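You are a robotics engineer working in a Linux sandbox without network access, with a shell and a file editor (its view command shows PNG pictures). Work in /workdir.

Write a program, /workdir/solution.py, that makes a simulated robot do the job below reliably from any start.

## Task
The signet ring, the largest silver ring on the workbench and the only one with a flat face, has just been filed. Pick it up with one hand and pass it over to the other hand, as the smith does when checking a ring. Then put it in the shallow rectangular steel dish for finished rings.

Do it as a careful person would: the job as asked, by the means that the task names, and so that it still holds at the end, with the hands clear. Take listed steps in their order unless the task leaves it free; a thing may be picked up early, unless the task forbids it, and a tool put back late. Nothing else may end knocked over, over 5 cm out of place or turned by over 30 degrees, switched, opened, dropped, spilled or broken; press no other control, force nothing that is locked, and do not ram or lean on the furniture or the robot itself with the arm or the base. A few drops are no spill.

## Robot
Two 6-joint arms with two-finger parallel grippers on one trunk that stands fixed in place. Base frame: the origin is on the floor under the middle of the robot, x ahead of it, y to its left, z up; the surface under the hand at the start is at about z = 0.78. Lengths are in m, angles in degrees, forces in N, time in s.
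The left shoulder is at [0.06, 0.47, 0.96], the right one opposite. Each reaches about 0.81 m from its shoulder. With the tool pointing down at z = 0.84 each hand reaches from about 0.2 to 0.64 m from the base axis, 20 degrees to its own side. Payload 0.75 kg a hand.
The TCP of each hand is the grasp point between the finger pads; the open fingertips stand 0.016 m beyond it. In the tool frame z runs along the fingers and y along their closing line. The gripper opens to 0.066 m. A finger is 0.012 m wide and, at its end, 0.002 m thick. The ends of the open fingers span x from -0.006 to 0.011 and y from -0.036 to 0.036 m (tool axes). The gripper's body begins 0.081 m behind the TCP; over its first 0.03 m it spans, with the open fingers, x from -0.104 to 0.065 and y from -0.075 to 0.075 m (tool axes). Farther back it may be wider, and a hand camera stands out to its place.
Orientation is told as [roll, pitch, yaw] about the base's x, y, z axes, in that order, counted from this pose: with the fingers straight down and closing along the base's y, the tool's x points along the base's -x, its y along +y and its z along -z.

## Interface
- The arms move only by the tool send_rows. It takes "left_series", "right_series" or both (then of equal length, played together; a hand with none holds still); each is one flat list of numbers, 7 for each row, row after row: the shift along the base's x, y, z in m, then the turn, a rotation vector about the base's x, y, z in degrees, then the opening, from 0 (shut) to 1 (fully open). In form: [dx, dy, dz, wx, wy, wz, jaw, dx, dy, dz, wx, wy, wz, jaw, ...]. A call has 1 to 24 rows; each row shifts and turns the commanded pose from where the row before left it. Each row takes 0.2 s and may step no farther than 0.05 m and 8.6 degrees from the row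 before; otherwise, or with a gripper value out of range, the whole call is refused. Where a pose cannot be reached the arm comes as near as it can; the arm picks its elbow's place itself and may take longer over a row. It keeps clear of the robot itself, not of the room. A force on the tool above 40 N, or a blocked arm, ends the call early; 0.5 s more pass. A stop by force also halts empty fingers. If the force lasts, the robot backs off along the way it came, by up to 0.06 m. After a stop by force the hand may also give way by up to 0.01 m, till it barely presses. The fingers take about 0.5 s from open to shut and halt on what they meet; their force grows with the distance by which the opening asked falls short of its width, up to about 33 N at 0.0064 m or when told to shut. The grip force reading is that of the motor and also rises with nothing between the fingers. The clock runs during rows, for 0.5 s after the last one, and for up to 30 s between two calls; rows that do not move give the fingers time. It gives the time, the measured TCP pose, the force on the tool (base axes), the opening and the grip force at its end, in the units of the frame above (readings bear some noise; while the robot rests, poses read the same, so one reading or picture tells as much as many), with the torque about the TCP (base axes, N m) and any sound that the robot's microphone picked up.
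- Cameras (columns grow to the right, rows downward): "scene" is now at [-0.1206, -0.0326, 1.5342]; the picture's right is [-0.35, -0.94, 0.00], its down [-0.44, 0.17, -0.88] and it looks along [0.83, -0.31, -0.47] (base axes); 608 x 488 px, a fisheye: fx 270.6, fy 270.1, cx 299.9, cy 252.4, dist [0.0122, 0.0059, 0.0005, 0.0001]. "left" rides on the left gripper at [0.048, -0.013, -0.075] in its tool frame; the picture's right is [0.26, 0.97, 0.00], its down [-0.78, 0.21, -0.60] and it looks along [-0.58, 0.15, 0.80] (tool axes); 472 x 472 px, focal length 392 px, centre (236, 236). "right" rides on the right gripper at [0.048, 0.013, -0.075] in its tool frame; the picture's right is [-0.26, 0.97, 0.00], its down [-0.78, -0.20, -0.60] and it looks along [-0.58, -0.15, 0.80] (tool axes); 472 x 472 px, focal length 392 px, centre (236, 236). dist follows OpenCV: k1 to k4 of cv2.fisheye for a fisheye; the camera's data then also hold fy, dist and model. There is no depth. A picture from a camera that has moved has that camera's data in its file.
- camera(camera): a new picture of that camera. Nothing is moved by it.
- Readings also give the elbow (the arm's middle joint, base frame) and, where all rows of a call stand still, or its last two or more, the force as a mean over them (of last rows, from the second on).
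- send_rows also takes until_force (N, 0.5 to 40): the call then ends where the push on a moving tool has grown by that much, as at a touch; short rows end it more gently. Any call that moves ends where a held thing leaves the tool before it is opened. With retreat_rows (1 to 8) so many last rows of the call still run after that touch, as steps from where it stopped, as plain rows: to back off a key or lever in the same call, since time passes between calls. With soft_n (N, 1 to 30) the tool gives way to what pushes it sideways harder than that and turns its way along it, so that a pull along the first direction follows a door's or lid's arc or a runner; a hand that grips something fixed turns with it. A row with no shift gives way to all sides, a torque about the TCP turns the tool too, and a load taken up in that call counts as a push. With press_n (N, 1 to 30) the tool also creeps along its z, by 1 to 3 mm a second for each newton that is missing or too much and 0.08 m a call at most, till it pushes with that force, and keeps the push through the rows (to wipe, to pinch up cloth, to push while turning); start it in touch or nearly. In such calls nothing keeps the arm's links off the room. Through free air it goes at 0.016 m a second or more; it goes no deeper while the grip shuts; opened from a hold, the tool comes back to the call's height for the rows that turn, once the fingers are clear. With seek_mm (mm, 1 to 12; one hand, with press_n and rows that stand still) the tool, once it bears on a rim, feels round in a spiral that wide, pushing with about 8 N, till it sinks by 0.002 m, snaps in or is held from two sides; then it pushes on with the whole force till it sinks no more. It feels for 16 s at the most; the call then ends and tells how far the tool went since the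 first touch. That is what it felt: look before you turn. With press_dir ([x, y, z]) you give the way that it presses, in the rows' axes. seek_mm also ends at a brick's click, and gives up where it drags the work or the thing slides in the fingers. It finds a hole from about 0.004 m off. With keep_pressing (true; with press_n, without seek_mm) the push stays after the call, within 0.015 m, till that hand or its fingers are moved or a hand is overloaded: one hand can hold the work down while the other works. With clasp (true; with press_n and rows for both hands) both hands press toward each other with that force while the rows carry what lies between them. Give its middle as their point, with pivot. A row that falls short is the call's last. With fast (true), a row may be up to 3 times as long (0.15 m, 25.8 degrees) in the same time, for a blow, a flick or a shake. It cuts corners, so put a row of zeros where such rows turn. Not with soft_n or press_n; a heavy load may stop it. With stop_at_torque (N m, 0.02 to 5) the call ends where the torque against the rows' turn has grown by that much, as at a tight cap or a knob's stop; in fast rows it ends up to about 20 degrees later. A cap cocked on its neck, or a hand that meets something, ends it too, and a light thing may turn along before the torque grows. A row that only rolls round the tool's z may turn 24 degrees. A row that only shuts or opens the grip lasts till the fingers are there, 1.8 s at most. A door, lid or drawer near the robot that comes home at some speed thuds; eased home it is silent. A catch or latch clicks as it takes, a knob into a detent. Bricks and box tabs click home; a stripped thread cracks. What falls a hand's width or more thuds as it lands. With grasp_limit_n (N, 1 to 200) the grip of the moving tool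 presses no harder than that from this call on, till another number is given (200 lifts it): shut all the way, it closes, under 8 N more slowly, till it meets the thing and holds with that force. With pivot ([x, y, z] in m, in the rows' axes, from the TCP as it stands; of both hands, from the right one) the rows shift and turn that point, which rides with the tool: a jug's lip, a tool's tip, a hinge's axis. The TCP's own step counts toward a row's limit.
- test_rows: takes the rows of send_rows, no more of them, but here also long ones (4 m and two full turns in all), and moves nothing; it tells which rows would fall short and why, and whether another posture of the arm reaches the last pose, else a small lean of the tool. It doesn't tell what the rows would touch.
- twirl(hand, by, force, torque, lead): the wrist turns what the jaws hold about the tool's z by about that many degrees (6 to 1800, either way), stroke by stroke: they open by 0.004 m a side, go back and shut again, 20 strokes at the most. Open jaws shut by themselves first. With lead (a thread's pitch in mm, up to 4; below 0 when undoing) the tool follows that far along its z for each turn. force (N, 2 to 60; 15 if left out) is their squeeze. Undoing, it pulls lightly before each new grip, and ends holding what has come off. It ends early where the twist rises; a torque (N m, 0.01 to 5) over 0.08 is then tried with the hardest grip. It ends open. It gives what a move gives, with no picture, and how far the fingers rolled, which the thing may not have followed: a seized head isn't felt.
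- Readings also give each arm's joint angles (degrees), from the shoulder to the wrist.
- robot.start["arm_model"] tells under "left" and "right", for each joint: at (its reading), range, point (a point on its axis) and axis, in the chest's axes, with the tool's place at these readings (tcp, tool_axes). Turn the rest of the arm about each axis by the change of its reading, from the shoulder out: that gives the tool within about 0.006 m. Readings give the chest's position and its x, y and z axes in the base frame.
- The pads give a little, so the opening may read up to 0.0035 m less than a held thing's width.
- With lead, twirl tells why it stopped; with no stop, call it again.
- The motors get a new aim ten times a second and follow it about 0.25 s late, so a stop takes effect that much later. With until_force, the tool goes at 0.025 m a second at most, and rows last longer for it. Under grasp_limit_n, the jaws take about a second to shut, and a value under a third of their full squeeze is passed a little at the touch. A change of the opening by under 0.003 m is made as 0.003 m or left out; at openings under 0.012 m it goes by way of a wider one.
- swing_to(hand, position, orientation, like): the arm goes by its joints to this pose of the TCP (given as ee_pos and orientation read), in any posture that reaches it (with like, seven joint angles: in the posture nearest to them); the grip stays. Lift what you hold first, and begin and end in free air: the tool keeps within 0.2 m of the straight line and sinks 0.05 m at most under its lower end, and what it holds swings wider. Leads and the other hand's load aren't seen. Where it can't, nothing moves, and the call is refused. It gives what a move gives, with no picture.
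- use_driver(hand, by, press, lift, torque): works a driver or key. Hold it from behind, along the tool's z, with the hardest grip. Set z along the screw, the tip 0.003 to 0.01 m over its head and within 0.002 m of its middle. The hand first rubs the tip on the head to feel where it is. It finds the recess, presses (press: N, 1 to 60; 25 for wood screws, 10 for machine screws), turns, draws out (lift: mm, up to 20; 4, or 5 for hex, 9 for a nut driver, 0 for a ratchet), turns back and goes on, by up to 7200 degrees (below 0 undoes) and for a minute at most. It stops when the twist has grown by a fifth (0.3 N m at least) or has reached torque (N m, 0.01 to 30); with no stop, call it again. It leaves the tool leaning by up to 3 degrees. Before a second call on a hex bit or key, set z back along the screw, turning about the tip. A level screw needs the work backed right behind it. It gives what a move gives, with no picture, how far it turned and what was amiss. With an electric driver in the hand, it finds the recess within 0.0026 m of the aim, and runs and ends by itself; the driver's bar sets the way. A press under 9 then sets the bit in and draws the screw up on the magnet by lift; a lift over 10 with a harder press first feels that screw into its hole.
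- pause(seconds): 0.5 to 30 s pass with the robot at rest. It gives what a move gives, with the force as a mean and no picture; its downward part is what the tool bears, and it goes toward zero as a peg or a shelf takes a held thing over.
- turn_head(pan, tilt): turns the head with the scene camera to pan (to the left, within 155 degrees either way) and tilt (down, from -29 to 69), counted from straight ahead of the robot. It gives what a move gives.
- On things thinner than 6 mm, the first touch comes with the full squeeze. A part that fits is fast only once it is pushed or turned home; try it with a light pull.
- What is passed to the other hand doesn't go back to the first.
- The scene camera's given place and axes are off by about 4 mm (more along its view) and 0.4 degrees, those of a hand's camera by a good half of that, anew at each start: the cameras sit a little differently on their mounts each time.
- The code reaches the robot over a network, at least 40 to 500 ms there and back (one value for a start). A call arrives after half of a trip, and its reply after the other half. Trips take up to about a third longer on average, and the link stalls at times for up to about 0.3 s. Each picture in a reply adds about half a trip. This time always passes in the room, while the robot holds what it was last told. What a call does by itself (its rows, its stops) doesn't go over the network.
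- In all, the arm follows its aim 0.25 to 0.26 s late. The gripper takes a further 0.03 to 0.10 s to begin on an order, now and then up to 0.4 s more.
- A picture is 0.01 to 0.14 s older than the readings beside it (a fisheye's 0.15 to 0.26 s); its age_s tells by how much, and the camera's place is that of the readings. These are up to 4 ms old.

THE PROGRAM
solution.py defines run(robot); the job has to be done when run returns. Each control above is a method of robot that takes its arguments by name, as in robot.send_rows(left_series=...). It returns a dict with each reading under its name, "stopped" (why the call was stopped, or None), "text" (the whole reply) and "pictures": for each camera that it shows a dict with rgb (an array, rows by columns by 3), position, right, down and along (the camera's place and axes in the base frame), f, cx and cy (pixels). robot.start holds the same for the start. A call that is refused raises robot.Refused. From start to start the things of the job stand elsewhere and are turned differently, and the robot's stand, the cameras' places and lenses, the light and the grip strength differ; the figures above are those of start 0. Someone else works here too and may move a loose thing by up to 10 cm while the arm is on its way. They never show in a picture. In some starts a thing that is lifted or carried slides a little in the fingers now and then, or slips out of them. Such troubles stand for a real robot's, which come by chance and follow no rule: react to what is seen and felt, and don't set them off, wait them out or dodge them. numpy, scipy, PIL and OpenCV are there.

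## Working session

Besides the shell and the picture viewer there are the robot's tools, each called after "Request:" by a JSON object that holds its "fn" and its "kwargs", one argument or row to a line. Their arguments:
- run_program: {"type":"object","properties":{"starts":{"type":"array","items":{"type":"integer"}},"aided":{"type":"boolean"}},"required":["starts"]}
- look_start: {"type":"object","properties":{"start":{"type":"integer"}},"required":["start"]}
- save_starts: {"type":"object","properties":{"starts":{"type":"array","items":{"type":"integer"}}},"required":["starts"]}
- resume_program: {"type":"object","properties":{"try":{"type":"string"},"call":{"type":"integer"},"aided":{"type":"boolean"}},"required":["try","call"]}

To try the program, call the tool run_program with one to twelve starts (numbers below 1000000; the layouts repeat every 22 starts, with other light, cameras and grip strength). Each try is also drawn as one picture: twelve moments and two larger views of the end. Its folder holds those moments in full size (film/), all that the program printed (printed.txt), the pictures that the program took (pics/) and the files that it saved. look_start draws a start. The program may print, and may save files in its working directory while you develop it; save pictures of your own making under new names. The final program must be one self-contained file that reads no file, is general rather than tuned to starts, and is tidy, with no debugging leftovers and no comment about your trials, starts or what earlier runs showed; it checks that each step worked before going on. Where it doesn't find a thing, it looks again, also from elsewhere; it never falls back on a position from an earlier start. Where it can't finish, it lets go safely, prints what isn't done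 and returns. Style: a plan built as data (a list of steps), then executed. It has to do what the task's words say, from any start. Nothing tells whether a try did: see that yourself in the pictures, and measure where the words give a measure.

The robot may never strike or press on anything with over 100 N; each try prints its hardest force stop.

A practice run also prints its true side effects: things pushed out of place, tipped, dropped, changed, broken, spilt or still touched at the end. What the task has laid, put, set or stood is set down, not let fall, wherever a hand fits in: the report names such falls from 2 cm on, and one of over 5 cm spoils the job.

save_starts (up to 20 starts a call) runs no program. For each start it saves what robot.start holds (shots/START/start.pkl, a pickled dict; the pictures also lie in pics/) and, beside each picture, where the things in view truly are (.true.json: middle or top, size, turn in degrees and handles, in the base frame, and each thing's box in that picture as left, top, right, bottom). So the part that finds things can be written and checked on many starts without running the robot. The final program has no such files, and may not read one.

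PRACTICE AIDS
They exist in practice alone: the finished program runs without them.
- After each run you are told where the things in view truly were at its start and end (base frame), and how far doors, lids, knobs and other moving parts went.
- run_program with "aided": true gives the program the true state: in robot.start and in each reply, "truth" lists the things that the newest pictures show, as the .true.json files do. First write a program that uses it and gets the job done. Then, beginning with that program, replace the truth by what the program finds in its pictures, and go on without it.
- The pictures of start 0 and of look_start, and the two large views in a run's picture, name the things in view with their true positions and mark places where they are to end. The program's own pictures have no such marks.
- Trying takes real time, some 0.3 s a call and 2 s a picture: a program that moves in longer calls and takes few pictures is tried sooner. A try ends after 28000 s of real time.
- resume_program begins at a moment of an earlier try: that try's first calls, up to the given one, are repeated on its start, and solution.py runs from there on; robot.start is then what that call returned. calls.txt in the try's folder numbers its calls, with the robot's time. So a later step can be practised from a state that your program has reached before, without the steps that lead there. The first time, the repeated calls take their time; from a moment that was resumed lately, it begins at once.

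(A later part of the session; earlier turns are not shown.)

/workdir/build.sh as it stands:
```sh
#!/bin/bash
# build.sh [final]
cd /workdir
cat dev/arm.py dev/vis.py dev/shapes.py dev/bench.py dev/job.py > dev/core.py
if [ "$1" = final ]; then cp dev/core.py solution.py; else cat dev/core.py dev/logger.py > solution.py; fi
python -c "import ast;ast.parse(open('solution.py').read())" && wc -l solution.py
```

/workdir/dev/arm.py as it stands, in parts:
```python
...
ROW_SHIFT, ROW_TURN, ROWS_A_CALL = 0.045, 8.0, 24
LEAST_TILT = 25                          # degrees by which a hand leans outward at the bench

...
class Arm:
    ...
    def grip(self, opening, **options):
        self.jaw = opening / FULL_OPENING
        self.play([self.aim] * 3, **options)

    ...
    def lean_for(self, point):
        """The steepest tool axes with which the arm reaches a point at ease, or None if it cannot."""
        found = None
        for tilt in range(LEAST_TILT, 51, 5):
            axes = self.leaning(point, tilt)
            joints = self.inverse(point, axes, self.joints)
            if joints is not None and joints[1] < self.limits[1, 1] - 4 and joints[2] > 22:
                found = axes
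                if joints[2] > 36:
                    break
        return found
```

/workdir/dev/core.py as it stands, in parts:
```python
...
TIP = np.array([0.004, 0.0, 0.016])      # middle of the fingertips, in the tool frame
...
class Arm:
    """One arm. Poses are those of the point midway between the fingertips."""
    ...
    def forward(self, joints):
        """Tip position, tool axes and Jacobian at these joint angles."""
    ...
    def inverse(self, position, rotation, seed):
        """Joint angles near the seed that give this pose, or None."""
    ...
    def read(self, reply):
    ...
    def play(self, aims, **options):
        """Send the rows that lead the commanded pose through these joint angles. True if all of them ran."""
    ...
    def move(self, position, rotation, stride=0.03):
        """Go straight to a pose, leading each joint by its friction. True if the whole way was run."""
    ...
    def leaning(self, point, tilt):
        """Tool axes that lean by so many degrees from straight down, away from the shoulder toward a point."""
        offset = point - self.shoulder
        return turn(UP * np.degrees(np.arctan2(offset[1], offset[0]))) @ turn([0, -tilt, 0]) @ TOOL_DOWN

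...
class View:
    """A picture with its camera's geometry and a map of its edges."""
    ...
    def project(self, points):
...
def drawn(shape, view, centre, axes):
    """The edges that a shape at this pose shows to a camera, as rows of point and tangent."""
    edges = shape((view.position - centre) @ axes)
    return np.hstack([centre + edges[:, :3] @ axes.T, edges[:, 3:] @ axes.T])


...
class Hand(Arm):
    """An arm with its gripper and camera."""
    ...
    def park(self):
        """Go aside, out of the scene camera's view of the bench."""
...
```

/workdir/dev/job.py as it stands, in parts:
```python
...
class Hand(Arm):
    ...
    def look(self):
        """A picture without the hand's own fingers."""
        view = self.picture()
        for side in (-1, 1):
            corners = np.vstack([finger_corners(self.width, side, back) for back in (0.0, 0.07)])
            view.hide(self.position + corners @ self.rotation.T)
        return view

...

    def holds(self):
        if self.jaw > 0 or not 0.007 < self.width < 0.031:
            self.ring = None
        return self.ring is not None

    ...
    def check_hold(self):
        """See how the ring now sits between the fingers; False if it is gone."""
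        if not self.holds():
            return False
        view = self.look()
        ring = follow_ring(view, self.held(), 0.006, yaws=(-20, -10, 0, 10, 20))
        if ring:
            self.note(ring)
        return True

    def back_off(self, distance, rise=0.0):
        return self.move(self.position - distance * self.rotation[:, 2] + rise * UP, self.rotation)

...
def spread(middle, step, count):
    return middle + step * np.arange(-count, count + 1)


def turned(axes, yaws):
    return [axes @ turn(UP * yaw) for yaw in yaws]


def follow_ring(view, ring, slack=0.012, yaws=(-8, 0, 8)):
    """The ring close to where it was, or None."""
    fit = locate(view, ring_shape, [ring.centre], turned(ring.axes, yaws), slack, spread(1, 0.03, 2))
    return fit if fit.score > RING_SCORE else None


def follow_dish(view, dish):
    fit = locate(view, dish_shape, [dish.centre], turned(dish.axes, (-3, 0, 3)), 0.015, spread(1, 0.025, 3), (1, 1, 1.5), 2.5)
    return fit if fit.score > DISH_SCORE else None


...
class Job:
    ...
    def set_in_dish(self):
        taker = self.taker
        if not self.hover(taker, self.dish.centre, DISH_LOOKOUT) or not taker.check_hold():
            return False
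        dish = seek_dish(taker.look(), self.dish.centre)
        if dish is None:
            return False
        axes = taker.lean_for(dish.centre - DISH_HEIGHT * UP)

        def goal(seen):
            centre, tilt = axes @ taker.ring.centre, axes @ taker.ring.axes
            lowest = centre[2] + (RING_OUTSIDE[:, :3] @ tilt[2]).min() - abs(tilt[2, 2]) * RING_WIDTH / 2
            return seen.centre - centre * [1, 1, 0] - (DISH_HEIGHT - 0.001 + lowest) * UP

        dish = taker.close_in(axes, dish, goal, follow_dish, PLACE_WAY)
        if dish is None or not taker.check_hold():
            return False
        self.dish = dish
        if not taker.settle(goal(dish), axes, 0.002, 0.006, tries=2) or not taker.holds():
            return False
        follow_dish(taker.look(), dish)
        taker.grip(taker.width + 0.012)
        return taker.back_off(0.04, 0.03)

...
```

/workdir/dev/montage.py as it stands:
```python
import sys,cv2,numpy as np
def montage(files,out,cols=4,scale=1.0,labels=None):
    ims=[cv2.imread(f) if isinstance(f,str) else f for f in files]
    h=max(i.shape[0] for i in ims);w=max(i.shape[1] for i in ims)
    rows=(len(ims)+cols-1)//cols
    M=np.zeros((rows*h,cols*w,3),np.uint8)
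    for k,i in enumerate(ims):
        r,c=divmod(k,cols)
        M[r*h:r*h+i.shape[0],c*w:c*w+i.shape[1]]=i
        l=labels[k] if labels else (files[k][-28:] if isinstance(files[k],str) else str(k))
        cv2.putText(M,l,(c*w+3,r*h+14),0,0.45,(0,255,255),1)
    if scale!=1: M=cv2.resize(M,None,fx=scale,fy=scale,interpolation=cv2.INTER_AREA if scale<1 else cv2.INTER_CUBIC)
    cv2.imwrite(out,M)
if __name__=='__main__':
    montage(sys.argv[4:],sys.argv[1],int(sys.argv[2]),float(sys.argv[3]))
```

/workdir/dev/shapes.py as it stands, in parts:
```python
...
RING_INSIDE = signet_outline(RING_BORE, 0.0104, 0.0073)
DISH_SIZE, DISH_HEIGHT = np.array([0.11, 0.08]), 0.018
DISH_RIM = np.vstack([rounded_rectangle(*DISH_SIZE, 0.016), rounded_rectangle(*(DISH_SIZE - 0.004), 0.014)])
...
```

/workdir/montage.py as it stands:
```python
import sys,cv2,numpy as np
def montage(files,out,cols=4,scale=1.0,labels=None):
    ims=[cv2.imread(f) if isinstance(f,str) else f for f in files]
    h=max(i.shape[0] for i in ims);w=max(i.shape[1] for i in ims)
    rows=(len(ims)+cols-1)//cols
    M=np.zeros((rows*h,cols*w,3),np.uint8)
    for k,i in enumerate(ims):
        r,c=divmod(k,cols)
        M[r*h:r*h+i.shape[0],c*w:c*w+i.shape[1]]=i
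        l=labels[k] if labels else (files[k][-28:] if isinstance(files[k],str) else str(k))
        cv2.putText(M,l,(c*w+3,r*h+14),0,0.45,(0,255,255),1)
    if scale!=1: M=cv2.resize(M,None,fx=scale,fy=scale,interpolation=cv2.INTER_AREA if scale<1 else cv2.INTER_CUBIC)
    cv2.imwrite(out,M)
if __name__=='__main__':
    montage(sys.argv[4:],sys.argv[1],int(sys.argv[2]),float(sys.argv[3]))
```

View /workdir/runs/010_start1/film.png

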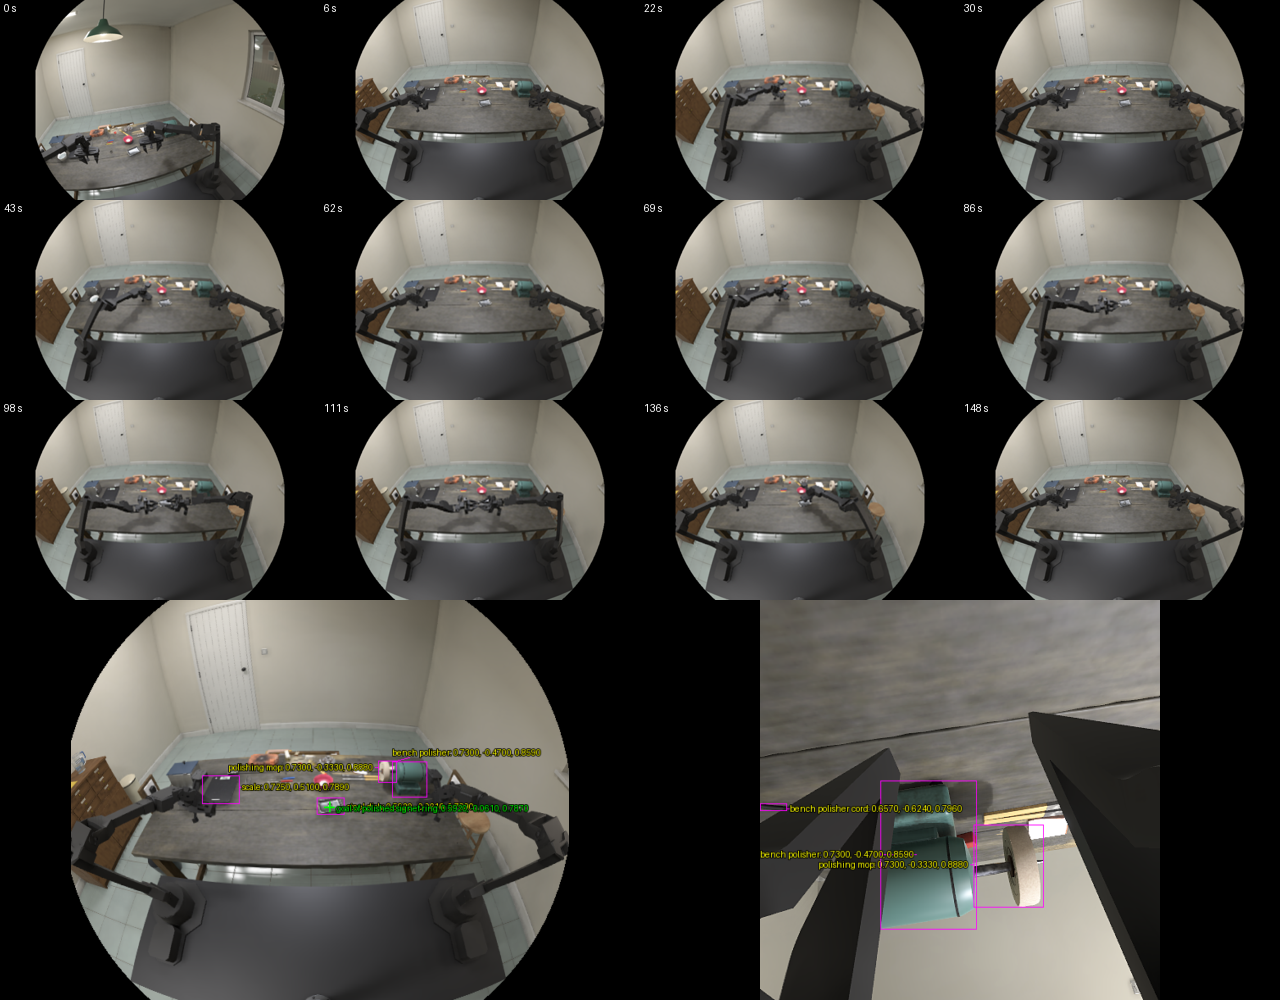

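```bash
cd /workdir && cat > dev/showfit.py <<'EOF'
# showfit.py out cols crop(0=full) run:idx[,idx..] ...
exec(open('dev/core.py').read())
import pickle,sys
from montage import montage
ims=[];lab=[];crop=int(sys.argv[3])
for a in sys.argv[4:]:
    d,idx=a.split(':');log=pickle.load(open(f'runs/{d}/log.pkl','rb'));fits=pickle.load(open(f'runs/{d}/fits.pkl','rb'))
    for i in map(int,idx.split(',')):
        n,k,r=log[i];v=View(r['pictures'][k['camera']]);F=[f for f in fits if f[0]==i and f[3]!='<lambda>']
        im=np.ascontiguousarray(v.rgb[:,:,::-1]);q=np.zeros((0,2));kk=1;sc=0
        if F:
            f=F[-1];v.position=f[4];sc,c,A=f[6];q=v.project(drawn(globals()[f[3]],v,c,A)[::2,:3])
            if crop:
                u=v.project(c);im=cv2.getRectSubPix(im,(crop,crop),(float(u[0]),float(u[1])));q=q-u+(crop-1)/2;kk=472/crop
        im=np.clip(im*(100/max(np.median(im),60)),0,255).astype(np.uint8);im=cv2.resize(im,None,fx=kk,fy=kk,interpolation=cv2.INTER_CUBIC)
        for p in np.clip((q+0.5)*kk-0.5,-999,9999): cv2.circle(im,tuple(np.rint(p).astype(int)),1,(0,0,255),-1)
        ims.append(im);lab.append(f'{d} #{i} {sc:.2f}')
montage(ims,sys.argv[1],int(sys.argv[2]),1,lab)
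EOF
python - <<'EOF'
import pickle,numpy as np,re
log=pickle.load(open('runs/010_start1/log.pkl','rb'))
for i in (34,36,38,39,41,58,59):
    n,k,r=log[i];print(i,re.sub(r'\s+',' ',r['text'].split('right_ee_pos')[0])[:600], '|', re.findall(r'sound.*',r['text']))
print(np.round(np.array(log[39][1]['left_series']).reshape(-1,7),4))
EOF
python dev/showfit.py viz/a.png 4 220 010_start1:37,40,57,60; sed 's/  */ /g' runs/010_start6/o.txt | sed -n '/set it in/,$p' | cut -c1-150
```

```text
34 t: 46.4 left_ee_pos: [0.6555, 0.0931, 0.8066] left_orientation: [-0.1, -35.8, -31.6] left_contact_force: [-31.4, 21.1, 3.6] left_torque: [-0.26, -0.28, 0.0] left_width: 0.0439 left_grasp_force: 0.0 left_joint angles: [32.5, 64.2, 0.0, 38.9, -0.7, 41.2, 1.2] left_elbow: [0.3098, 0.311, 1.0371]  | []
36 t: 48.5 left_ee_pos: [0.6547, 0.0931, 0.8006] left_orientation: [-0.4, -34.9, -31.4] left_contact_force: [3.6, -3.3, 5.4] left_torque: [0.27, 0.31, -0.01] left_width: 0.0439 left_grasp_force: 0.0 left_joint angles: [32.4, 65.3, 0.0, 37.6, -0.3, 42.2, 1.0] left_elbow: [0.3111, 0.3109, 1.031]  | []
38 t: 50.3 left_ee_pos: [0.6554, 0.0927, 0.8] left_orientation: [-0.3, -35.4, -31.5] left_contact_force: [-14.8, 8.7, 3.3] left_mean force: [-0.43, -0.05, 4.85] left_torque: [-0.34, -0.32, -0.01] left_width: 0.025 left_grasp_force: 20.7 left_joint angles: [32.4, 65.3, 0.0, 37.9, -0.4, 41.5, 1.0] left_elbow: [0.3109, 0.3101, 1.0309]  | []
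39 t: 51.6 left_ee_pos: [0.6501, 0.0966, 0.8174] left_orientation: [-0.1, -34.7, -31.6] left_contact_force: [-30.9, 19.5, 1.7] left_torque: [-0.14, -0.35, 0.01] left_width: 0.0259 left_grasp_force: 0.0 left_joint angles: [32.4, 61.7, 0.0, 41.3, -0.5, 42.2, 1.0] left_elbow: [0.3069, 0.313, 1.05]  | []
41 t: 56.4 left_ee_pos: [0.4675, 0.0123, 0.9159] left_orientation: [-91.7, -0.1, 18.0] left_contact_force: [3.8, -3.3, 4.9] left_torque: [0.43, 0.06, 0.08] left_width: 0.0 left_grasp_force: 15.3 left_joint angles: [37.7, 42.4, 0.0, 98.0, 139.3, 59.8, -65.6] left_elbow: [0.2551, 0.319, 1.1409]  | []
58 t: 79.3 left_ee_pos: [0.6488, 0.1032, 0.8006] left_orientation: [0.1, -34.9, -32.1] left_contact_force: [-27.7, 16.4, 3.9] left_mean force: [-28.61, 17.11, 3.36] left_torque: [-0.22, -0.31, 0.01] left_width: 0.0247 left_grasp_force: 21.4 left_joint angles: [31.9, 61.6, 0.0, 45.0, 0.0, 38.6, -0.1] left_elbow: [0.308, 0.3153, 1.0501]  | []
59 t: 80.7 left_ee_pos: [0.6385, 0.1108, 0.8392] left_orientation: [0.1, -34.3, -32.2] left_contact_force: [24.9, -16.3, -6.7] left_torque: [-0.12, -0.33, 0.01] left_width: 0.0247 left_grasp_force: 21.2 left_joint angles: [31.8, 54.8, 0.0, 50.7, 0.2, 40.3, -0.5] left_elbow: [0.297, 0.3231, 1.0838]  | []
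[[ 0.0041 -0.0026  0.0231 -1.0711 -1.6831 -0.0075  0.    ]
 [-0.0053  0.0034  0.023  -0.0475 -0.0579 -0.0023  0.    ]
 [-0.0054  0.0034  0.023  -0.046  -0.0589  0.0084  0.    ]
 [ 0.      0.      0.      0.      0.      0.      0.    ]]
 47 == set it in the dish
 49 move r to [ 528.1 -275.7 901.4] err [-3.4 0.4 -3.7] w 24.6
 50 follow_ring 0.70 at [ 524.8 -277. 900.6] moved [ 0.2 -0. -0.1] axis [ -3.3 5.7 -56.9] true [0.525, -0.273, 0.903] tilt 175
 50 in r hand [-0.4 -1.4 -3.2] axis [22.9 4.8 52.3]
 51 seek_dish 0.56 at [ 595.3 -247.5 791.9] moved [-0.3 0.2 -0.1] axis [ 2.1 -0.7 57.3] true [0.598, -0.243, 0.789] tilt 0
 51 follow_dish 0.57 at [ 595.4 -247.4 791.9] moved [0. 0.1 0.1] axis [ 2.6 0.2 57.2] true [0.598, -0.243, 0.789] tilt 0
 52 move r to [ 568.4 -257.1 841.8] err [-2.3 -0.8 1. ] w 24.6
 53 follow_dish 0.36 at [ 597.1 -248.2 793.4] moved [ 1.7 -0.8 1.4] axis [ 2.8 -0.2 57.2] true [0.598, -0.243, 0.789] tilt 0
 54 move r to [ 592.5 -248.6 810.3] err [-2.9 -0. -2.8] w 24.6
 55 move r to [ 592.5 -248.6 810.3] err [1.4 0.4 0.9] w 24.6
 56 follow_dish 0.36 at [ 598. -247.3 794.4] moved [0.8 0.9 1. ] axis [ 2.1 -0.4 57.3] true [0.598, -0.243, 0.789] tilt 0
 57 follow_ring 0.50 at [ 594.2 -249.8 813.6] moved [ 0.3 -0. -0.3] axis [ -1.1 4.1 -57.1] true [0.593, -0.245, 0.816] tilt 177
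 57 in r hand [-0.5 -1.6 -2.8] axis [23.5 4.2 52.1]
 58 move r to [ 598.1 -245.6 780.9] err [2. 0.2 3.6] w 24.5
 59 move r to [ 598.1 -245.6 780.9] err [2.8 0.1 3.3] w 24.4
 60 follow_dish 0.17 at [ 591.5 -244.6 780.3] moved [ -6.5 2.7 -14.1] axis [ 1.6 -2.7 57.2] true [0.598, -0.243, 0.789] tilt 0
 61 grip r 0.036 -> 36.1
 62 move r to [ 585. -252.6 849.9] err [-3.3 0.2 -9.2] w 36.4
 62 == see it lie in the dish
 63 move r to [ 534.1 -273.8 883.5] err [1.1 2.3 4. ] w 44.4
 64 follow_dish 0.63 at [ 591.8 -244. 791.5] moved [-6.2 3.3 -2.8] axis [ 1.6 -1.1 57.3] true [0.593, -0.239, 0.789] tilt 0
 64 seek_ring 0.69 at [ 592. -245.7 787. ] moved [ 0.3 -1.6 6.4] axis [ 0.5 -2.6 57.2] true [0.596, -0.24, 0.79] tilt 179
 64 follow_ring 0.69 at [ 592.1 -245.7 787. ] moved [ 0. -0. -0.] axis [ 0.5 -2.6 57.2] true [0.596, -0.24, 0.79] tilt 179
 64 == withdraw
 65 move r to [ 400. -400. 930.] err [ 1.8 -2.2 6.6] w 44.4
```

View /workdir/viz/a.png

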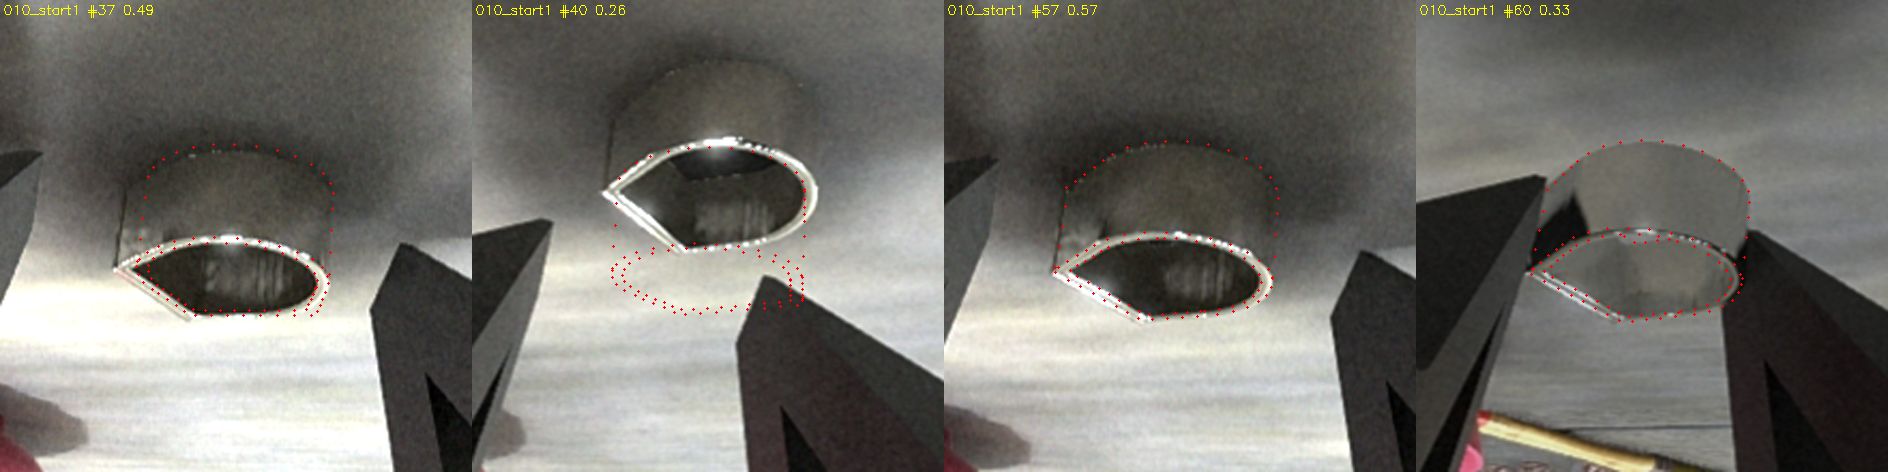

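```bash
cd /workdir && cat > dev/fr.py <<'EOF'
exec(open('dev/core.py').read())
import pickle,glob
np.set_printoptions(precision=2,suppress=True,linewidth=200)
class F: pass
for d in sorted(glob.glob('runs/0*/log.pkl')):
    log=pickle.load(open(d,'rb'));rb=F();rb.start=log[0][2]
    for side in('left','right'):
        a=Arm(rb,side);T=[];prev=a.joints
        for n,k,r in log:
            if side+'_series' not in k: continue
            a.read(r);_,R,J=a.forward(a.joints);f=np.array(r[side+'_contact_force']);t=np.array(r[side+'_torque'])+np.cross(-R@TIP,f)
            T.append(np.r_[J.T@np.r_[f,t],np.linalg.norm(f),a.joints[2]])
        if len(T)>8:
            T=np.array(T);i=T[:,6].argmax();print(d[5:-8],side[0],'hi',np.percentile(T[:,:6],95,axis=0),'lo',np.percentile(T[:,:6],5,axis=0),'maxF %.0f at elbow %.0f'%tuple(T[i,6:]))
a=Arm(rb,'left')
for r in(0.64,0.68,0.70,0.72,0.735):
    s=f'r {r}: '
    for tilt in(25,35,40,45,50,55):
        p=np.array([0.06+r*0.7071,0.47-r*0.7071,0.785]);j=a.inverse(p,a.leaning(p,tilt),a.joints)
        if j is None: s+=f'{tilt}: none | ';continue
        Ji=np.linalg.inv(a.forward(j)[2]).T[:3]
        s+=f'{tilt}: sh{j[1]:.0f} el{j[2]:.0f} {np.linalg.norm(Ji[:,1]):.1f},{np.linalg.norm(Ji[:,2]):.1f},{np.linalg.norm(Ji[:,4]):.1f} | '
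    print(s)
EOF
python dev/fr.py
```

```text
005_start0 l hi [0.42 3.02 4.21 0.41 4.54 0.04] lo [-0.4  -2.72 -3.78 -0.18 -3.59 -0.06] maxF 27 at elbow 21
006_start2 l hi [0.81 4.39 5.88 0.08 3.69 0.06] lo [-0.71 -2.35 -4.89 -0.12 -3.14 -0.08] maxF 27 at elbow 66
006_start2 r hi [3.05 3.07 1.73 0.96 2.66 0.06] lo [-2.07 -2.84 -1.96 -1.25 -1.99 -0.08] maxF 17 at elbow 99
007_start2 l hi [0.46 2.51 6.18 0.2  3.73 0.05] lo [-0.24 -1.04 -5.35 -0.29 -3.57 -0.08] maxF 27 at elbow 68
007_start2 r hi [2.4  5.28 1.97 0.98 2.02 0.06] lo [-2.71 -3.12 -1.92 -1.26 -2.89 -0.04] maxF 20 at elbow 99
007_start5 l hi [0.66 2.36 6.09 0.12 3.77 0.03] lo [-0.76 -1.65 -5.21 -0.2  -3.55 -0.06] maxF 26 at elbow 68
007_start5 r hi [2.06 4.5  1.9  0.81 1.78 0.05] lo [-2.07 -2.99 -2.73 -1.1  -2.47 -0.03] maxF 19 at elbow 99
007_start8 l hi [0.69 2.56 5.9  0.13 3.55 0.08] lo [-0.72 -0.75 -5.2  -0.26 -3.54 -0.08] maxF 26 at elbow 68
007_start8 r hi [2.17 5.16 2.06 0.82 2.03 0.04] lo [-2.05 -3.49 -2.54 -1.1  -2.7  -0.06] maxF 19 at elbow 99
008_start14 l hi [0.77 5.73 4.85 0.16 2.54 0.09] lo [-1.   -4.95 -3.97 -0.17 -2.18 -0.09] maxF 20 at elbow 88
009_start1 l hi [0.72 4.9  6.66 0.61 4.18 0.1 ] lo [-0.81 -2.94 -3.46 -0.11 -1.89 -0.06] maxF 29 at elbow 59
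009_start1 r hi [1.5  5.06 3.91 0.63 2.17 0.1 ] lo [-1.28 -3.11 -2.63 -0.87 -2.59 -0.08] maxF 17 at elbow 81
009_start13 l hi [1.18 5.54 5.63 0.58 3.42 0.06] lo [-1.   -3.44 -4.78 -0.11 -2.62 -0.06] maxF 28 at elbow 54
009_start13 r hi [1.44 5.71 4.33 0.5  2.86 0.08] lo [-0.91 -3.78 -3.92 -0.86 -2.88 -0.03] maxF 21 at elbow 68
009_start20 l hi [0.97 5.35 6.28 0.34 4.3  0.06] lo [-0.59 -3.5  -5.27 -0.3  -3.24 -0.07] maxF 28 at elbow 65
009_start20 r hi [1.39 5.45 3.21 0.58 2.15 0.11] lo [-1.42 -3.21 -3.17 -0.76 -2.68 -0.08] maxF 17 at elbow 126
009_start6 l hi [1.37 4.54 4.41 0.16 2.64 0.06] lo [-0.58 -4.65 -4.03 -0.73 -2.39 -0.07] maxF 16 at elbow 105
009_start6 r hi [1.78 5.06 4.02 0.59 2.17 0.09] lo [-1.49 -3.   -4.76 -1.24 -2.95 -0.1 ] maxF 19 at elbow 104
010_start1 l hi [0.51 5.51 7.09 0.67 5.2  0.09] lo [-1.67 -3.55 -6.18 -0.12 -5.02 -0.09] maxF 39 at elbow 46
010_start1 r hi [1.07 3.85 5.77 0.52 4.81 0.08] lo [-1.98 -2.41 -5.82 -0.67 -4.21 -0.08] maxF 31 at elbow 49
010_start6 l hi [1.08 4.53 4.49 0.37 2.58 0.09] lo [-0.79 -1.25 -4.04 -0.92 -2.81 -0.07] maxF 18 at elbow 97
010_start6 r hi [1.41 3.11 5.54 0.6  3.25 0.1 ] lo [-0.77 -5.85 -5.34 -0.94 -3.45 -0.14] maxF 21 at elbow 85
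r 0.64: 25: sh53 el59 4.4,8.1,4.5 | 35: sh48 el73 3.7,6.4,3.8 | 40: sh46 el78 3.5,6.0,3.6 | 45: sh46 el83 3.4,5.6,3.5 | 50: sh45 el87 3.4,5.4,3.4 | 55: sh46 el90 3.3,5.2,3.4 | 
r 0.68: 25: sh65 el35 8.1,16.1,8.3 | 35: sh56 el56 4.6,8.6,4.7 | 40: sh54 el63 4.1,7.5,4.2 | 45: sh52 el69 3.9,6.8,3.9 | 50: sh52 el74 3.7,6.4,3.8 | 55: sh51 el77 3.6,6.1,3.6 | 
r 0.7: 25: none | 35: sh62 el45 5.9,11.3,6.0 | 40: sh58 el54 4.8,9.1,4.9 | 45: sh56 el61 4.3,7.9,4.4 | 50: sh55 el66 4.0,7.2,4.1 | 55: sh55 el70 3.8,6.7,3.9 | 
r 0.72: 25: none | 35: sh70 el28 11.5,23.1,11.8 | 40: sh64 el42 6.4,12.5,6.6 | 45: sh61 el50 5.2,9.8,5.3 | 50: sh60 el57 4.6,8.5,4.7 | 55: sh59 el62 4.2,7.7,4.3 | 
r 0.735: 25: none | 35: none | 40: sh71 el28 11.4,22.8,11.7 | 45: sh66 el41 6.6,12.9,6.7 | 50: sh63 el49 5.3,10.2,5.4 | 55: sh62 el55 4.7,8.9,4.8 | 
```

```bash
cd /workdir && cat > dev/fr2.py <<'EOF'
exec(open('dev/core.py').read())
import pickle,glob
np.set_printoptions(precision=2,suppress=True,linewidth=200)
class F: pass
def G1(J,R,lam): 
    Jl=J[:3]-np.cross(J[3:].T,R@TIP).T
    return np.linalg.solve(Jl@Jl.T+lam**2*np.eye(3),Jl)
def G2(J,R,lam):
    Jl=(J[:3]-np.cross(J[3:].T,R@TIP).T)*[1,1,1,0,0,0]
    return np.linalg.solve(Jl@Jl.T+lam**2*np.eye(3),Jl)
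for d in sorted(glob.glob('runs/0[01][089]*/log.pkl')):
  log=pickle.load(open(d,'rb'));rb=F();rb.start=log[0][2];D=[]
  for side in('left',):
        a=Arm(rb,side);prev=a.joints
        for n,k,r in log:
            if side+'_series' not in k: continue
            a.read(r);_,R,J=a.forward(a.joints);dq=a.joints-prev;prev=a.joints
            rows=np.array(k[side+'_series']).reshape(-1,7)
            if np.abs(dq[[1,2]]).min()>0.4 and len(rows)<7 and not r['stopped']: D.append((J,R,np.sign(dq)*(np.abs(dq)>0.1),np.array(r[side+'_contact_force']),a.joints[2]))
  if len(D)<5: continue
  for G in(G1,G2):
    for lam in(0,0.03):
        A=np.vstack([np.hstack([G(J,R,lam)[:,[0,1,2,4]]*s[[0,1,2,4]],G(J,R,lam)[:,[1,2]]]) for J,R,s,f,e in D]);b=np.hstack([x[3] for x in D])
        x=np.linalg.lstsq(A,b,rcond=None)[0];print(d[5:-8],len(D),G.__name__,lam,x,'rms %.1f of %.1f'%(np.std(A@x-b),np.std(b)))
a=Arm(rb,'left')
for r in(0.64,0.68,0.70,0.72,0.735):
    s=f'r {r}: '
    for tilt in(25,30,35,40,45,50):
        p=np.array([0.06+r*0.7071,0.47-r*0.7071,0.785]);j=a.inverse(p,a.leaning(p,tilt),a.joints)
        if j is None: s+=f'{tilt}: none | ';continue
        _,R,J=a.forward(j);Ji=G1(J,R,0)
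        s+=f'{tilt}: el{j[2]:.0f} {np.linalg.norm(Ji[:,1]):.1f},{np.linalg.norm(Ji[:,2]):.1f},{np.linalg.norm(Ji[:,4]):.1f} | '
    print(s)
EOF
python dev/fr2.py
```

```text
008_start14 6 G1 0 [-0.53 -2.53 -2.65 -0.76  2.52  2.65] rms 0.8 of 8.7
008_start14 6 G1 0.03 [-0.53 -2.55 -2.67 -0.81  2.5   2.67] rms 0.8 of 8.7
008_start14 6 G2 0 [-0.52 -2.81 -2.13 -0.    2.89  2.13] rms 0.9 of 8.7
008_start14 6 G2 0.03 [-0.52 -2.86 -2.15  0.    2.89  2.15] rms 0.9 of 8.7
009_start1 7 G1 0 [-0.32 -4.51 -3.96  1.19  3.32  2.96] rms 2.4 of 11.3
009_start1 7 G1 0.03 [-0.32 -4.58 -4.03  1.21  3.32  2.98] rms 2.4 of 11.3
009_start1 7 G2 0 [-0.33 -3.19 -2.63 -0.    3.07  1.82] rms 2.9 of 11.3
009_start1 7 G2 0.03 [-0.33 -3.28 -2.72  0.    3.09  1.84] rms 2.9 of 11.3
009_start6 5 G1 0 [-1.58 -2.38 -1.8  -0.74  1.39  1.8 ] rms 2.0 of 7.4
009_start6 5 G1 0.03 [-1.58 -2.42 -1.82 -0.73  1.4   1.82] rms 2.0 of 7.4
009_start6 5 G2 0 [-1.33 -2.47 -1.45  0.    1.77  1.45] rms 1.9 of 7.4
009_start6 5 G2 0.03 [-1.33 -2.52 -1.47  0.    1.78  1.47] rms 1.9 of 7.4
010_start1 15 G1 0 [ 1.77 -3.91 -5.63  0.34  3.04  3.07] rms 5.4 of 16.9
010_start1 15 G1 0.03 [ 1.76 -3.98 -5.76  0.38  3.02  3.07] rms 5.4 of 16.9
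010_start1 15 G2 0 [ 0.88 -1.85 -3.78 -0.    2.47  1.54] rms 4.1 of 16.9
010_start1 15 G2 0.03 [ 0.88 -1.94 -3.94  0.    2.46  1.56] rms 4.2 of 16.9
r 0.64: 25: el59 2.7,2.8,2.9 | 30: el67 2.9,3.0,2.7 | 35: el73 3.1,3.2,2.4 | 40: el78 3.2,3.4,2.1 | 45: el83 3.3,3.6,1.8 | 50: el87 3.4,3.9,1.4 | 
r 0.68: 25: el35 2.6,2.6,4.1 | 30: el47 2.9,3.0,3.5 | 35: el56 3.1,3.3,3.1 | 40: el63 3.3,3.5,2.8 | 45: el69 3.4,3.8,2.4 | 50: el74 3.6,4.1,2.0 | 
r 0.7: 25: none | 30: el32 2.8,2.8,4.5 | 35: el45 3.1,3.2,3.8 | 40: el54 3.3,3.6,3.3 | 45: el61 3.5,4.0,2.8 | 50: el66 3.7,4.3,2.4 | 
r 0.72: 25: none | 30: none | 35: el28 3.0,2.9,5.1 | 40: el42 3.4,3.6,4.2 | 45: el50 3.7,4.1,3.5 | 50: el57 3.9,4.5,3.0 | 
r 0.735: 25: none | 30: none | 35: none | 40: el28 3.4,3.3,5.4 | 45: el41 3.8,4.1,4.4 | 50: el49 4.0,4.6,3.6 | 
```

```bash
cd /workdir && cat > dev/e7.py <<'EOF'

def run(robot):
    import pickle
    L=Hand(robot,'left');L.park();out=[]
    last={}
    f=robot.send_rows
    class W:
        def send_rows(s,**k):
            r=f(**k);last.clear();last.update(r);return r
    L.robot=W()
    for r,tilt in((0.64,25),(0.68,30),(0.68,40),(0.71,35),(0.71,45),(0.735,45)):
        p=np.array([0.06+r*0.75,0.47-r*0.6614,0.83]);L.move(p,L.leaning(p,tilt),0.02);q=L.inverse(p,L.leaning(p,tilt),L.joints)
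        for s in((1,1,1),(1,1,-1),(1,-1,-1),(1,-1,1),(-1,-1,1),(-1,-1,-1),(-1,1,-1),(-1,1,1)):
            d=np.zeros(6);d[[1,2,4]]=np.array(s)*[1.9,1.2,1.2]
            L.play([q+d/2,q+d,q+d]);out.append((r,tilt,s,L.joints.copy(),last['left_contact_force'],last['stopped']))
    pickle.dump(out,open('fr.pkl','wb'))
EOF
cat dev/core.py dev/e7.py > solution.py
```

```text
(no output)
```

Request:
{"fn": "run_program", "kwargs": {
  "starts": [1,6],
  "aided": true
}}

```text
start 1: the program ran to its end; ended at 72 s after 55 calls; force stops 2, the hardest at 40 N; side effects: none; picture: runs/011_start1/film.png
truly, at the start (base frame, m): polished signet ring middle [0.641, 0.146, 0.786], turned -83.0 degrees; steel dish middle [0.592, -0.061, 0.789], turned -76.0 degrees; polishing mop middle [0.73, -0.333, 0.888], turned to -0.0 degrees (shut 0.0, open 360.0); pink plastic bowl middle [0.745, -0.035, 0.8], turned 90.0 degrees; borax cake middle [0.745, -0.035, 0.794], turned 90.0 degrees
truly, at the end (base frame, m): polished signet ring middle [0.641, 0.146, 0.786], turned -83.0 degrees; steel dish middle [0.596, -0.068, 0.789], turned -75.0 degrees; pink plastic bowl middle [0.745, -0.035, 0.8], turned 90.0 degrees; borax cake middle [0.745, -0.035, 0.794], turned 90.0 degrees; square needle file middle [0.761, 0.204, 0.783], turned 88.0 degrees; round needle file middle [0.783, 0.196, 0.783], turned 91.0 degrees; flat needle file middle [0.805, 0.188, 0.783], turned 94.0 degrees; fine emery stick middle [0.796, -0.25, 0.783], turned 91.0 degrees; coarse emery stick middle [0.822, -0.25, 0.783], turned 87.0 degrees; paintbrush middle [0.893, -0.012, 0.784], turned 33.0 degrees; ornate band ring middle [0.933, -0.033, 0.786], turned 90.0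 degrees; ornate band ring middle [0.933, -0.064, 0.787], turned 90.0 degrees; red bottle cap middle [0.93, 0.095, 0.786], turned 90.0 degrees; flat-nose pliers handle middle [0.9, 0.167, 0.783], turned to 0.0 degrees (shut 0.0, open 28.0); ornate band ring middle [0.94, -0.09, 0.786], turned 90.0 degrees; polishing mop middle [0.73, -0.333, 0.888], turned to -0.0 degrees (shut 0.0, open 360.0)
truly, parts that move: polishing mop turns from 0 (shut) to 360 (open) degrees: -0 at the start, -0 to -0 on the way, -0 at the end; round-nose pliers handle turns from 0 (shut) to 28 (open) degrees: 0 at the start, 0 to 0 on the way, 0 at the end; flat-nose pliers handle turns from 0 (shut) to 28 (open) degrees: 0 at the start, 0 to 0 on the way, 0 at the end

start 6: the program ran to its end; ended at 79 s after 55 calls; force stops 0; side effects: none; picture: runs/011_start6/film.png
truly, at the start (base frame, m): polished signet ring middle [0.506, 0.174, 0.786], turned -56.0 degrees; steel dish middle [0.598, -0.243, 0.789], turned 157.0 degrees
truly, at the end (base frame, m): polished signet ring middle [0.506, 0.174, 0.786], turned -56.0 degrees; steel dish middle [0.598, -0.243, 0.789], turned 157.0 degrees; square needle file middle [0.761, 0.054, 0.783], turned 88.0 degrees; round needle file middle [0.783, 0.046, 0.783], turned 91.0 degrees; flat needle file middle [0.805, 0.038, 0.783], turned 94.0 degrees; pink plastic bowl middle [0.745, -0.185, 0.8], turned 90.0 degrees; borax cake middle [0.745, -0.185, 0.794], turned 90.0 degrees; round-nose pliers handle middle [0.786, 0.211, 0.783], turned to 0.0 degrees (shut 0.0, open 28.0); round-nose pliers middle [0.779, 0.223, 0.784], turned -174.0 degrees; flat-nose pliers middle [0.9, 0.028, 0.784], turned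 -171.0 degrees; flat-nose pliers handle middle [0.9, 0.017, 0.783], turned to 0.0 degrees (shut 0.0, open 28.0); red bottle cap middle [0.93, -0.055, 0.786], turned 90.0 degrees; paintbrush middle [0.893, -0.162, 0.784], turned 33.0 degrees; crucible shard middle [0.948, -0.014, 0.782], turned 90.0 degrees; steel tweezers middle [0.946, 0.047, 0.784], turned 179.0 degrees; ornate band ring middle [0.933, -0.183, 0.786], turned 90.0 degrees
truly, parts that move: bath lid turns from 0 (shut) to 105 (open) degrees: -0 at the start, -0 to -0 on the way, -0 at the end; scale tare button slides from 0 (shut) to 2 (open) mm: -0 at the start, -0 to -0 on the way, -0 at the end; round-nose pliers handle turns from 0 (shut) to 28 (open) degrees: 0 at the start, 0 to 0 on the way, 0 at the end; flat-nose pliers handle turns from 0 (shut) to 28 (open) degrees: 0 at the start, 0 to 0 on the way, 0 at the end; tweezers arm turns from 0 (shut) to 4 (open) degrees: 0 at the start, 0 to 0 on the way, 0 at the end
```

```bash
cd /workdir && python - <<'EOF'
import pickle,numpy as np
for d in('011_start1','011_start6'):
    o=pickle.load(open(f'runs/{d}/fr.pkl','rb'));print(d,[x[2] for x in o[:8]])
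    for i in range(0,len(o),8):
        print(o[i][:2],np.round(o[i][3][[1,2,4]]),' '.join(f"{np.dot(x[4],[.75,-.66,0]):5.0f},{x[4][2]:3.0f}{'!' if x[5] else ' '}" for x in o[i:i+8]))
EOF
```

```text
011_start1 [(1, 1, 1), (1, 1, -1), (1, -1, -1), (1, -1, 1), (-1, -1, 1), (-1, -1, -1), (-1, 1, -1), (-1, 1, 1)]
(0.64, 25) [50. 60. 49.]     5,  4      0,  5    -15,  3    -15,  2      4, -8     24, -6     29, -5     28, -6 
(0.68, 30) [57. 48. 49.]     2,  4    -16,  2    -32,  3    -34,  1     -5, -8     -6, -7     30, -5     27, -6 
(0.68, 40) [51. 65. 29.]     6,  5      7,  6    -26,  4    -23,  3     -3,-10     14, -7     26, -6     27, -7 
(0.71, 35) [63. 39. 48.]   -34,  6     29,  8    -19,  4    -17,  0    -38,  2!   -18,  2!    38, -6     20, -7 
(0.71, 45) [57. 57. 26.]    13,  6     10,  5    -22,  5    -18,  2     14, -8      8, -7     29, -5     29, -8 
(0.735, 45) [63. 44. 32.]    16,  9     13,  8    -35,  4    -31,  4     37, -8     -5, -5     24, -3      8, -2 
011_start6 [(1, 1, 1), (1, 1, -1), (1, -1, -1), (1, -1, 1), (-1, -1, 1), (-1, -1, -1), (-1, 1, -1), (-1, 1, 1)]
(0.64, 25) [50. 61. 49.]     3,  3    -18,  3      1,  4    -12,  1      6, -7     -2, -8     27, -4      7, -7 
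(0.68, 30) [56. 49. 49.]     6,  4    -13,  3    -20,  3     -9,  3     12, -6     13, -4     17, -6     30, -6 
(0.68, 40) [50. 66. 28.]     2,  4     -8,  5    -20,  4     -4,  2     12, -8     22, -5     19, -6     23, -8 
(0.71, 35) [63. 38. 48.]     4,  4      6,  4    -17,  1     -0, -0      4, -8      0, -5     13, -6     -3, -6 
(0.71, 45) [55. 59. 25.]     6,  5     -2,  4    -24,  5    -25,  3     -2, -8     17, -6     25, -5     23, -7 
(0.735, 45) [63. 43. 33.]     5,  4     13,  1    -23,  2    -14,  0     -1, -8     10, -5     32, -5     25, -6 
```

```bash
cd /workdir && sed -n 36,41p runs/010_start1/calls.txt | cut -c1-120; cat > solution.py <<'EOF'
def run(robot):
    rows=[[0.0041,-0.0026,0.0231,-1.0711,-1.6831,-0.0075,0.],[-0.0053,0.0034,0.023,0,0,0,0.],[-0.0054,0.0034,0.023,0,0,0,0],[0]*7]
    def show(r): print(r['stopped'] and 'STOP',r['left_ee_pos'],r['left_contact_force'],r['left_width'],r['left_grasp_force'])
    show(robot.send_rows(left_series=[float(x) for r in rows for x in r]))
    for k in range(3):
        for s in(-1,1):
            show(robot.send_rows(left_series=[0.004*s*-1,0.003*s,0.02*s,0,0,0,0]+[0]*7))
EOF
```

```text
36 48.5 s send_rows
37 48.6 s camera
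38 50.3 s send_rows
39 51.6 s send_rows
40 51.6 s camera
41 56.4 s send_rows
```

Request:
{"fn": "resume_program", "kwargs": {
  "try": "010_start1",
  "call": 38,
  "aided": true
}}

```text
start 1: the program ran to its end; ended at 58 s after 7 calls; force stops 0; side effects: none; picture: runs/012_start1/film.png
truly, at the start (base frame, m): polished signet ring middle [0.641, 0.146, 0.786], turned -83.0 degrees; steel dish middle [0.592, -0.061, 0.789], turned -76.0 degrees; polishing mop middle [0.73, -0.333, 0.888], turned to -0.0 degrees (shut 0.0, open 360.0); pink plastic bowl middle [0.745, -0.035, 0.8], turned 90.0 degrees; borax cake middle [0.745, -0.035, 0.794], turned 90.0 degrees
truly, at the end (base frame, m): polished signet ring middle [0.651, 0.092, 0.786], turned -74.0 degrees; steel dish middle [0.592, -0.061, 0.789], turned -76.0 degrees; square needle file middle [0.761, 0.204, 0.783], turned 88.0 degrees; round needle file middle [0.783, 0.196, 0.783], turned 91.0 degrees; pink plastic bowl middle [0.745, -0.035, 0.8], turned 90.0 degrees; borax cake middle [0.745, -0.035, 0.794], turned 90.0 degrees; flat needle file middle [0.805, 0.188, 0.783], turned 94.0 degrees; flat-nose pliers handle middle [0.9, 0.167, 0.783], turned to 0.0 degrees (shut 0.0, open 28.0); flat-nose pliers middle [0.9, 0.178, 0.784], turned -171.0 degrees; paintbrush middle [0.893, -0.012, 0.784], turned 33.0 degrees; red bottle cap middle [0.93, 0.095, 0.786], turned 90.0 degrees; round-nose pliers handle middle [0.786, 0.361, 0.783], turned to 0.0 degrees (shut 0.0, open 28.0); crucible shard middle [0.948, 0.136, 0.782], turned 90.0 degrees; round-nose pliers middle [0.779, 0.373, 0.784], turned -174.0 degrees; steel tweezers middle [0.946, 0.197, 0.784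], turned 179.0 degrees; polishing mop middle [0.73, -0.333, 0.888], turned to -0.0 degrees (shut 0.0, open 360.0)
truly, parts that move: polishing mop turns from 0 (shut) to 360 (open) degrees: -0 at the start, -0 to -0 on the way, -0 at the end; round-nose pliers handle turns from 0 (shut) to 28 (open) degrees: 0 at the start, 0 to 0 on the way, 0 at the end; flat-nose pliers handle turns from 0 (shut) to 28 (open) degrees: 0 at the start, 0 to 0 on the way, 0 at the end
STOP [0.646, 0.0999, 0.8378] [-10.7, 7.6, -0.1] 0.0 15.1
None [0.6494, 0.0974, 0.8251] [-28.2, 17.6, 3.9] 0.0 15.6
None [0.6456, 0.1001, 0.8185] [30.9, -20.6, -7.5] 0.0 15.5
None [0.6506, 0.0968, 0.8256] [-27.9, 17.3, 3.1] 0.0 15.4
None [0.6446, 0.1008, 0.8193] [30.9, -19.9, -6.9] 0.0 15.6
None [0.6488, 0.0982, 0.8246] [-27.0, 16.8, 2.9] 0.0 15.4
None [0.6441, 0.1011, 0.8174] [27.6, -17.1, -8.1] 0.0 15.4
```

```bash
cd /workdir && python - <<'EOF'
s=open('dev/arm.py').read()
s=s.replace('''                if joints[2] > 36:
                    break''','''                if joints[2] > BENT_ELBOW:
                    break''')
s=s.replace("LEAST_TILT = 25   ","BENT_ELBOW = 56                          # straighter than this, friction reads as a force near the stop limit\nLEAST_TILT = 25   ")
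open('dev/arm.py','w').write(s)
s=open('dev/job.py').read()
s=s.replace('''    def holds(self):
        if self.jaw > 0 or''','''    def holds(self):
        if self.ring is not None and self.jaw == 0 and self.squeeze < 5:
            self.grip(0.0)               # a stop may have halted the fingers
        if self.jaw > 0 or''')
s=s.replace("def follow_ring(view, ring, slack=0.012, yaws=(-8, 0, 8)):","def follow_ring(view, ring, slack=0.012):")
s=s.replace("turned(ring.axes, yaws), slack","turned(ring.axes, spread(0, 8, 3)), slack")
s=s.replace("0.006, yaws=(-20, -10, 0, 10, 20))","0.008)")
s=s.replace("(DISH_HEIGHT - 0.001 + lowest)","(DISH_DEPTH + lowest)")
s=s.replace("        follow_dish(taker.look(), dish)\n","")
s=s.replace("return taker.back_off(0.04, 0.03)","return taker.back_off(0.0, 0.04)")
open('dev/job.py','w').write(s)
s=open('dev/shapes.py').read()
s=s.replace("DISH_SIZE, DISH_HEIGHT = np.array([0.11, 0.08]), 0.018","DISH_SIZE, DISH_HEIGHT, DISH_DEPTH = np.array([0.11, 0.08]), 0.018, 0.014")
open('dev/shapes.py','w').write(s)
EOF
./build.sh
cat > dev/brief.py <<'EOF'
import sys,re,glob
for d in sys.argv[1:]:
    L=open(d+'/o.txt').read().split('\n');sc={};out=[];st=''
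    for l in L:
        m=re.match(r'\s*(\d+)\s+(\w+) (-?\d\.\d\d) at',l)
        if '== ' in l and 'FAILED' not in l: st=l.split('== ')[1].split()[0]
        if m: sc.setdefault(st+'.'+m[2].replace('follow_','f').replace('seek_','s'),[]).append(m[3][1:] if m[3][0]=='0' else m[3])
        if 'FAIL' in l or '!!' in l: out.append(re.sub(r'\s+',' ',l)[:110])
        if ' in l hand' in l or ' in r hand' in l: sc.setdefault('in',[]).append(l.split()[2]+re.sub(r'\s+',' ',l.split('hand')[1].split('axis')[0]).replace('[ ','[').strip())
    print('#',d,L[-2].split()[0],'calls |',' '.join(k+':'+','.join(v) for k,v in sc.items()))
    for o in out: print('    ',o)
EOF
```

```text
838 solution.py
```

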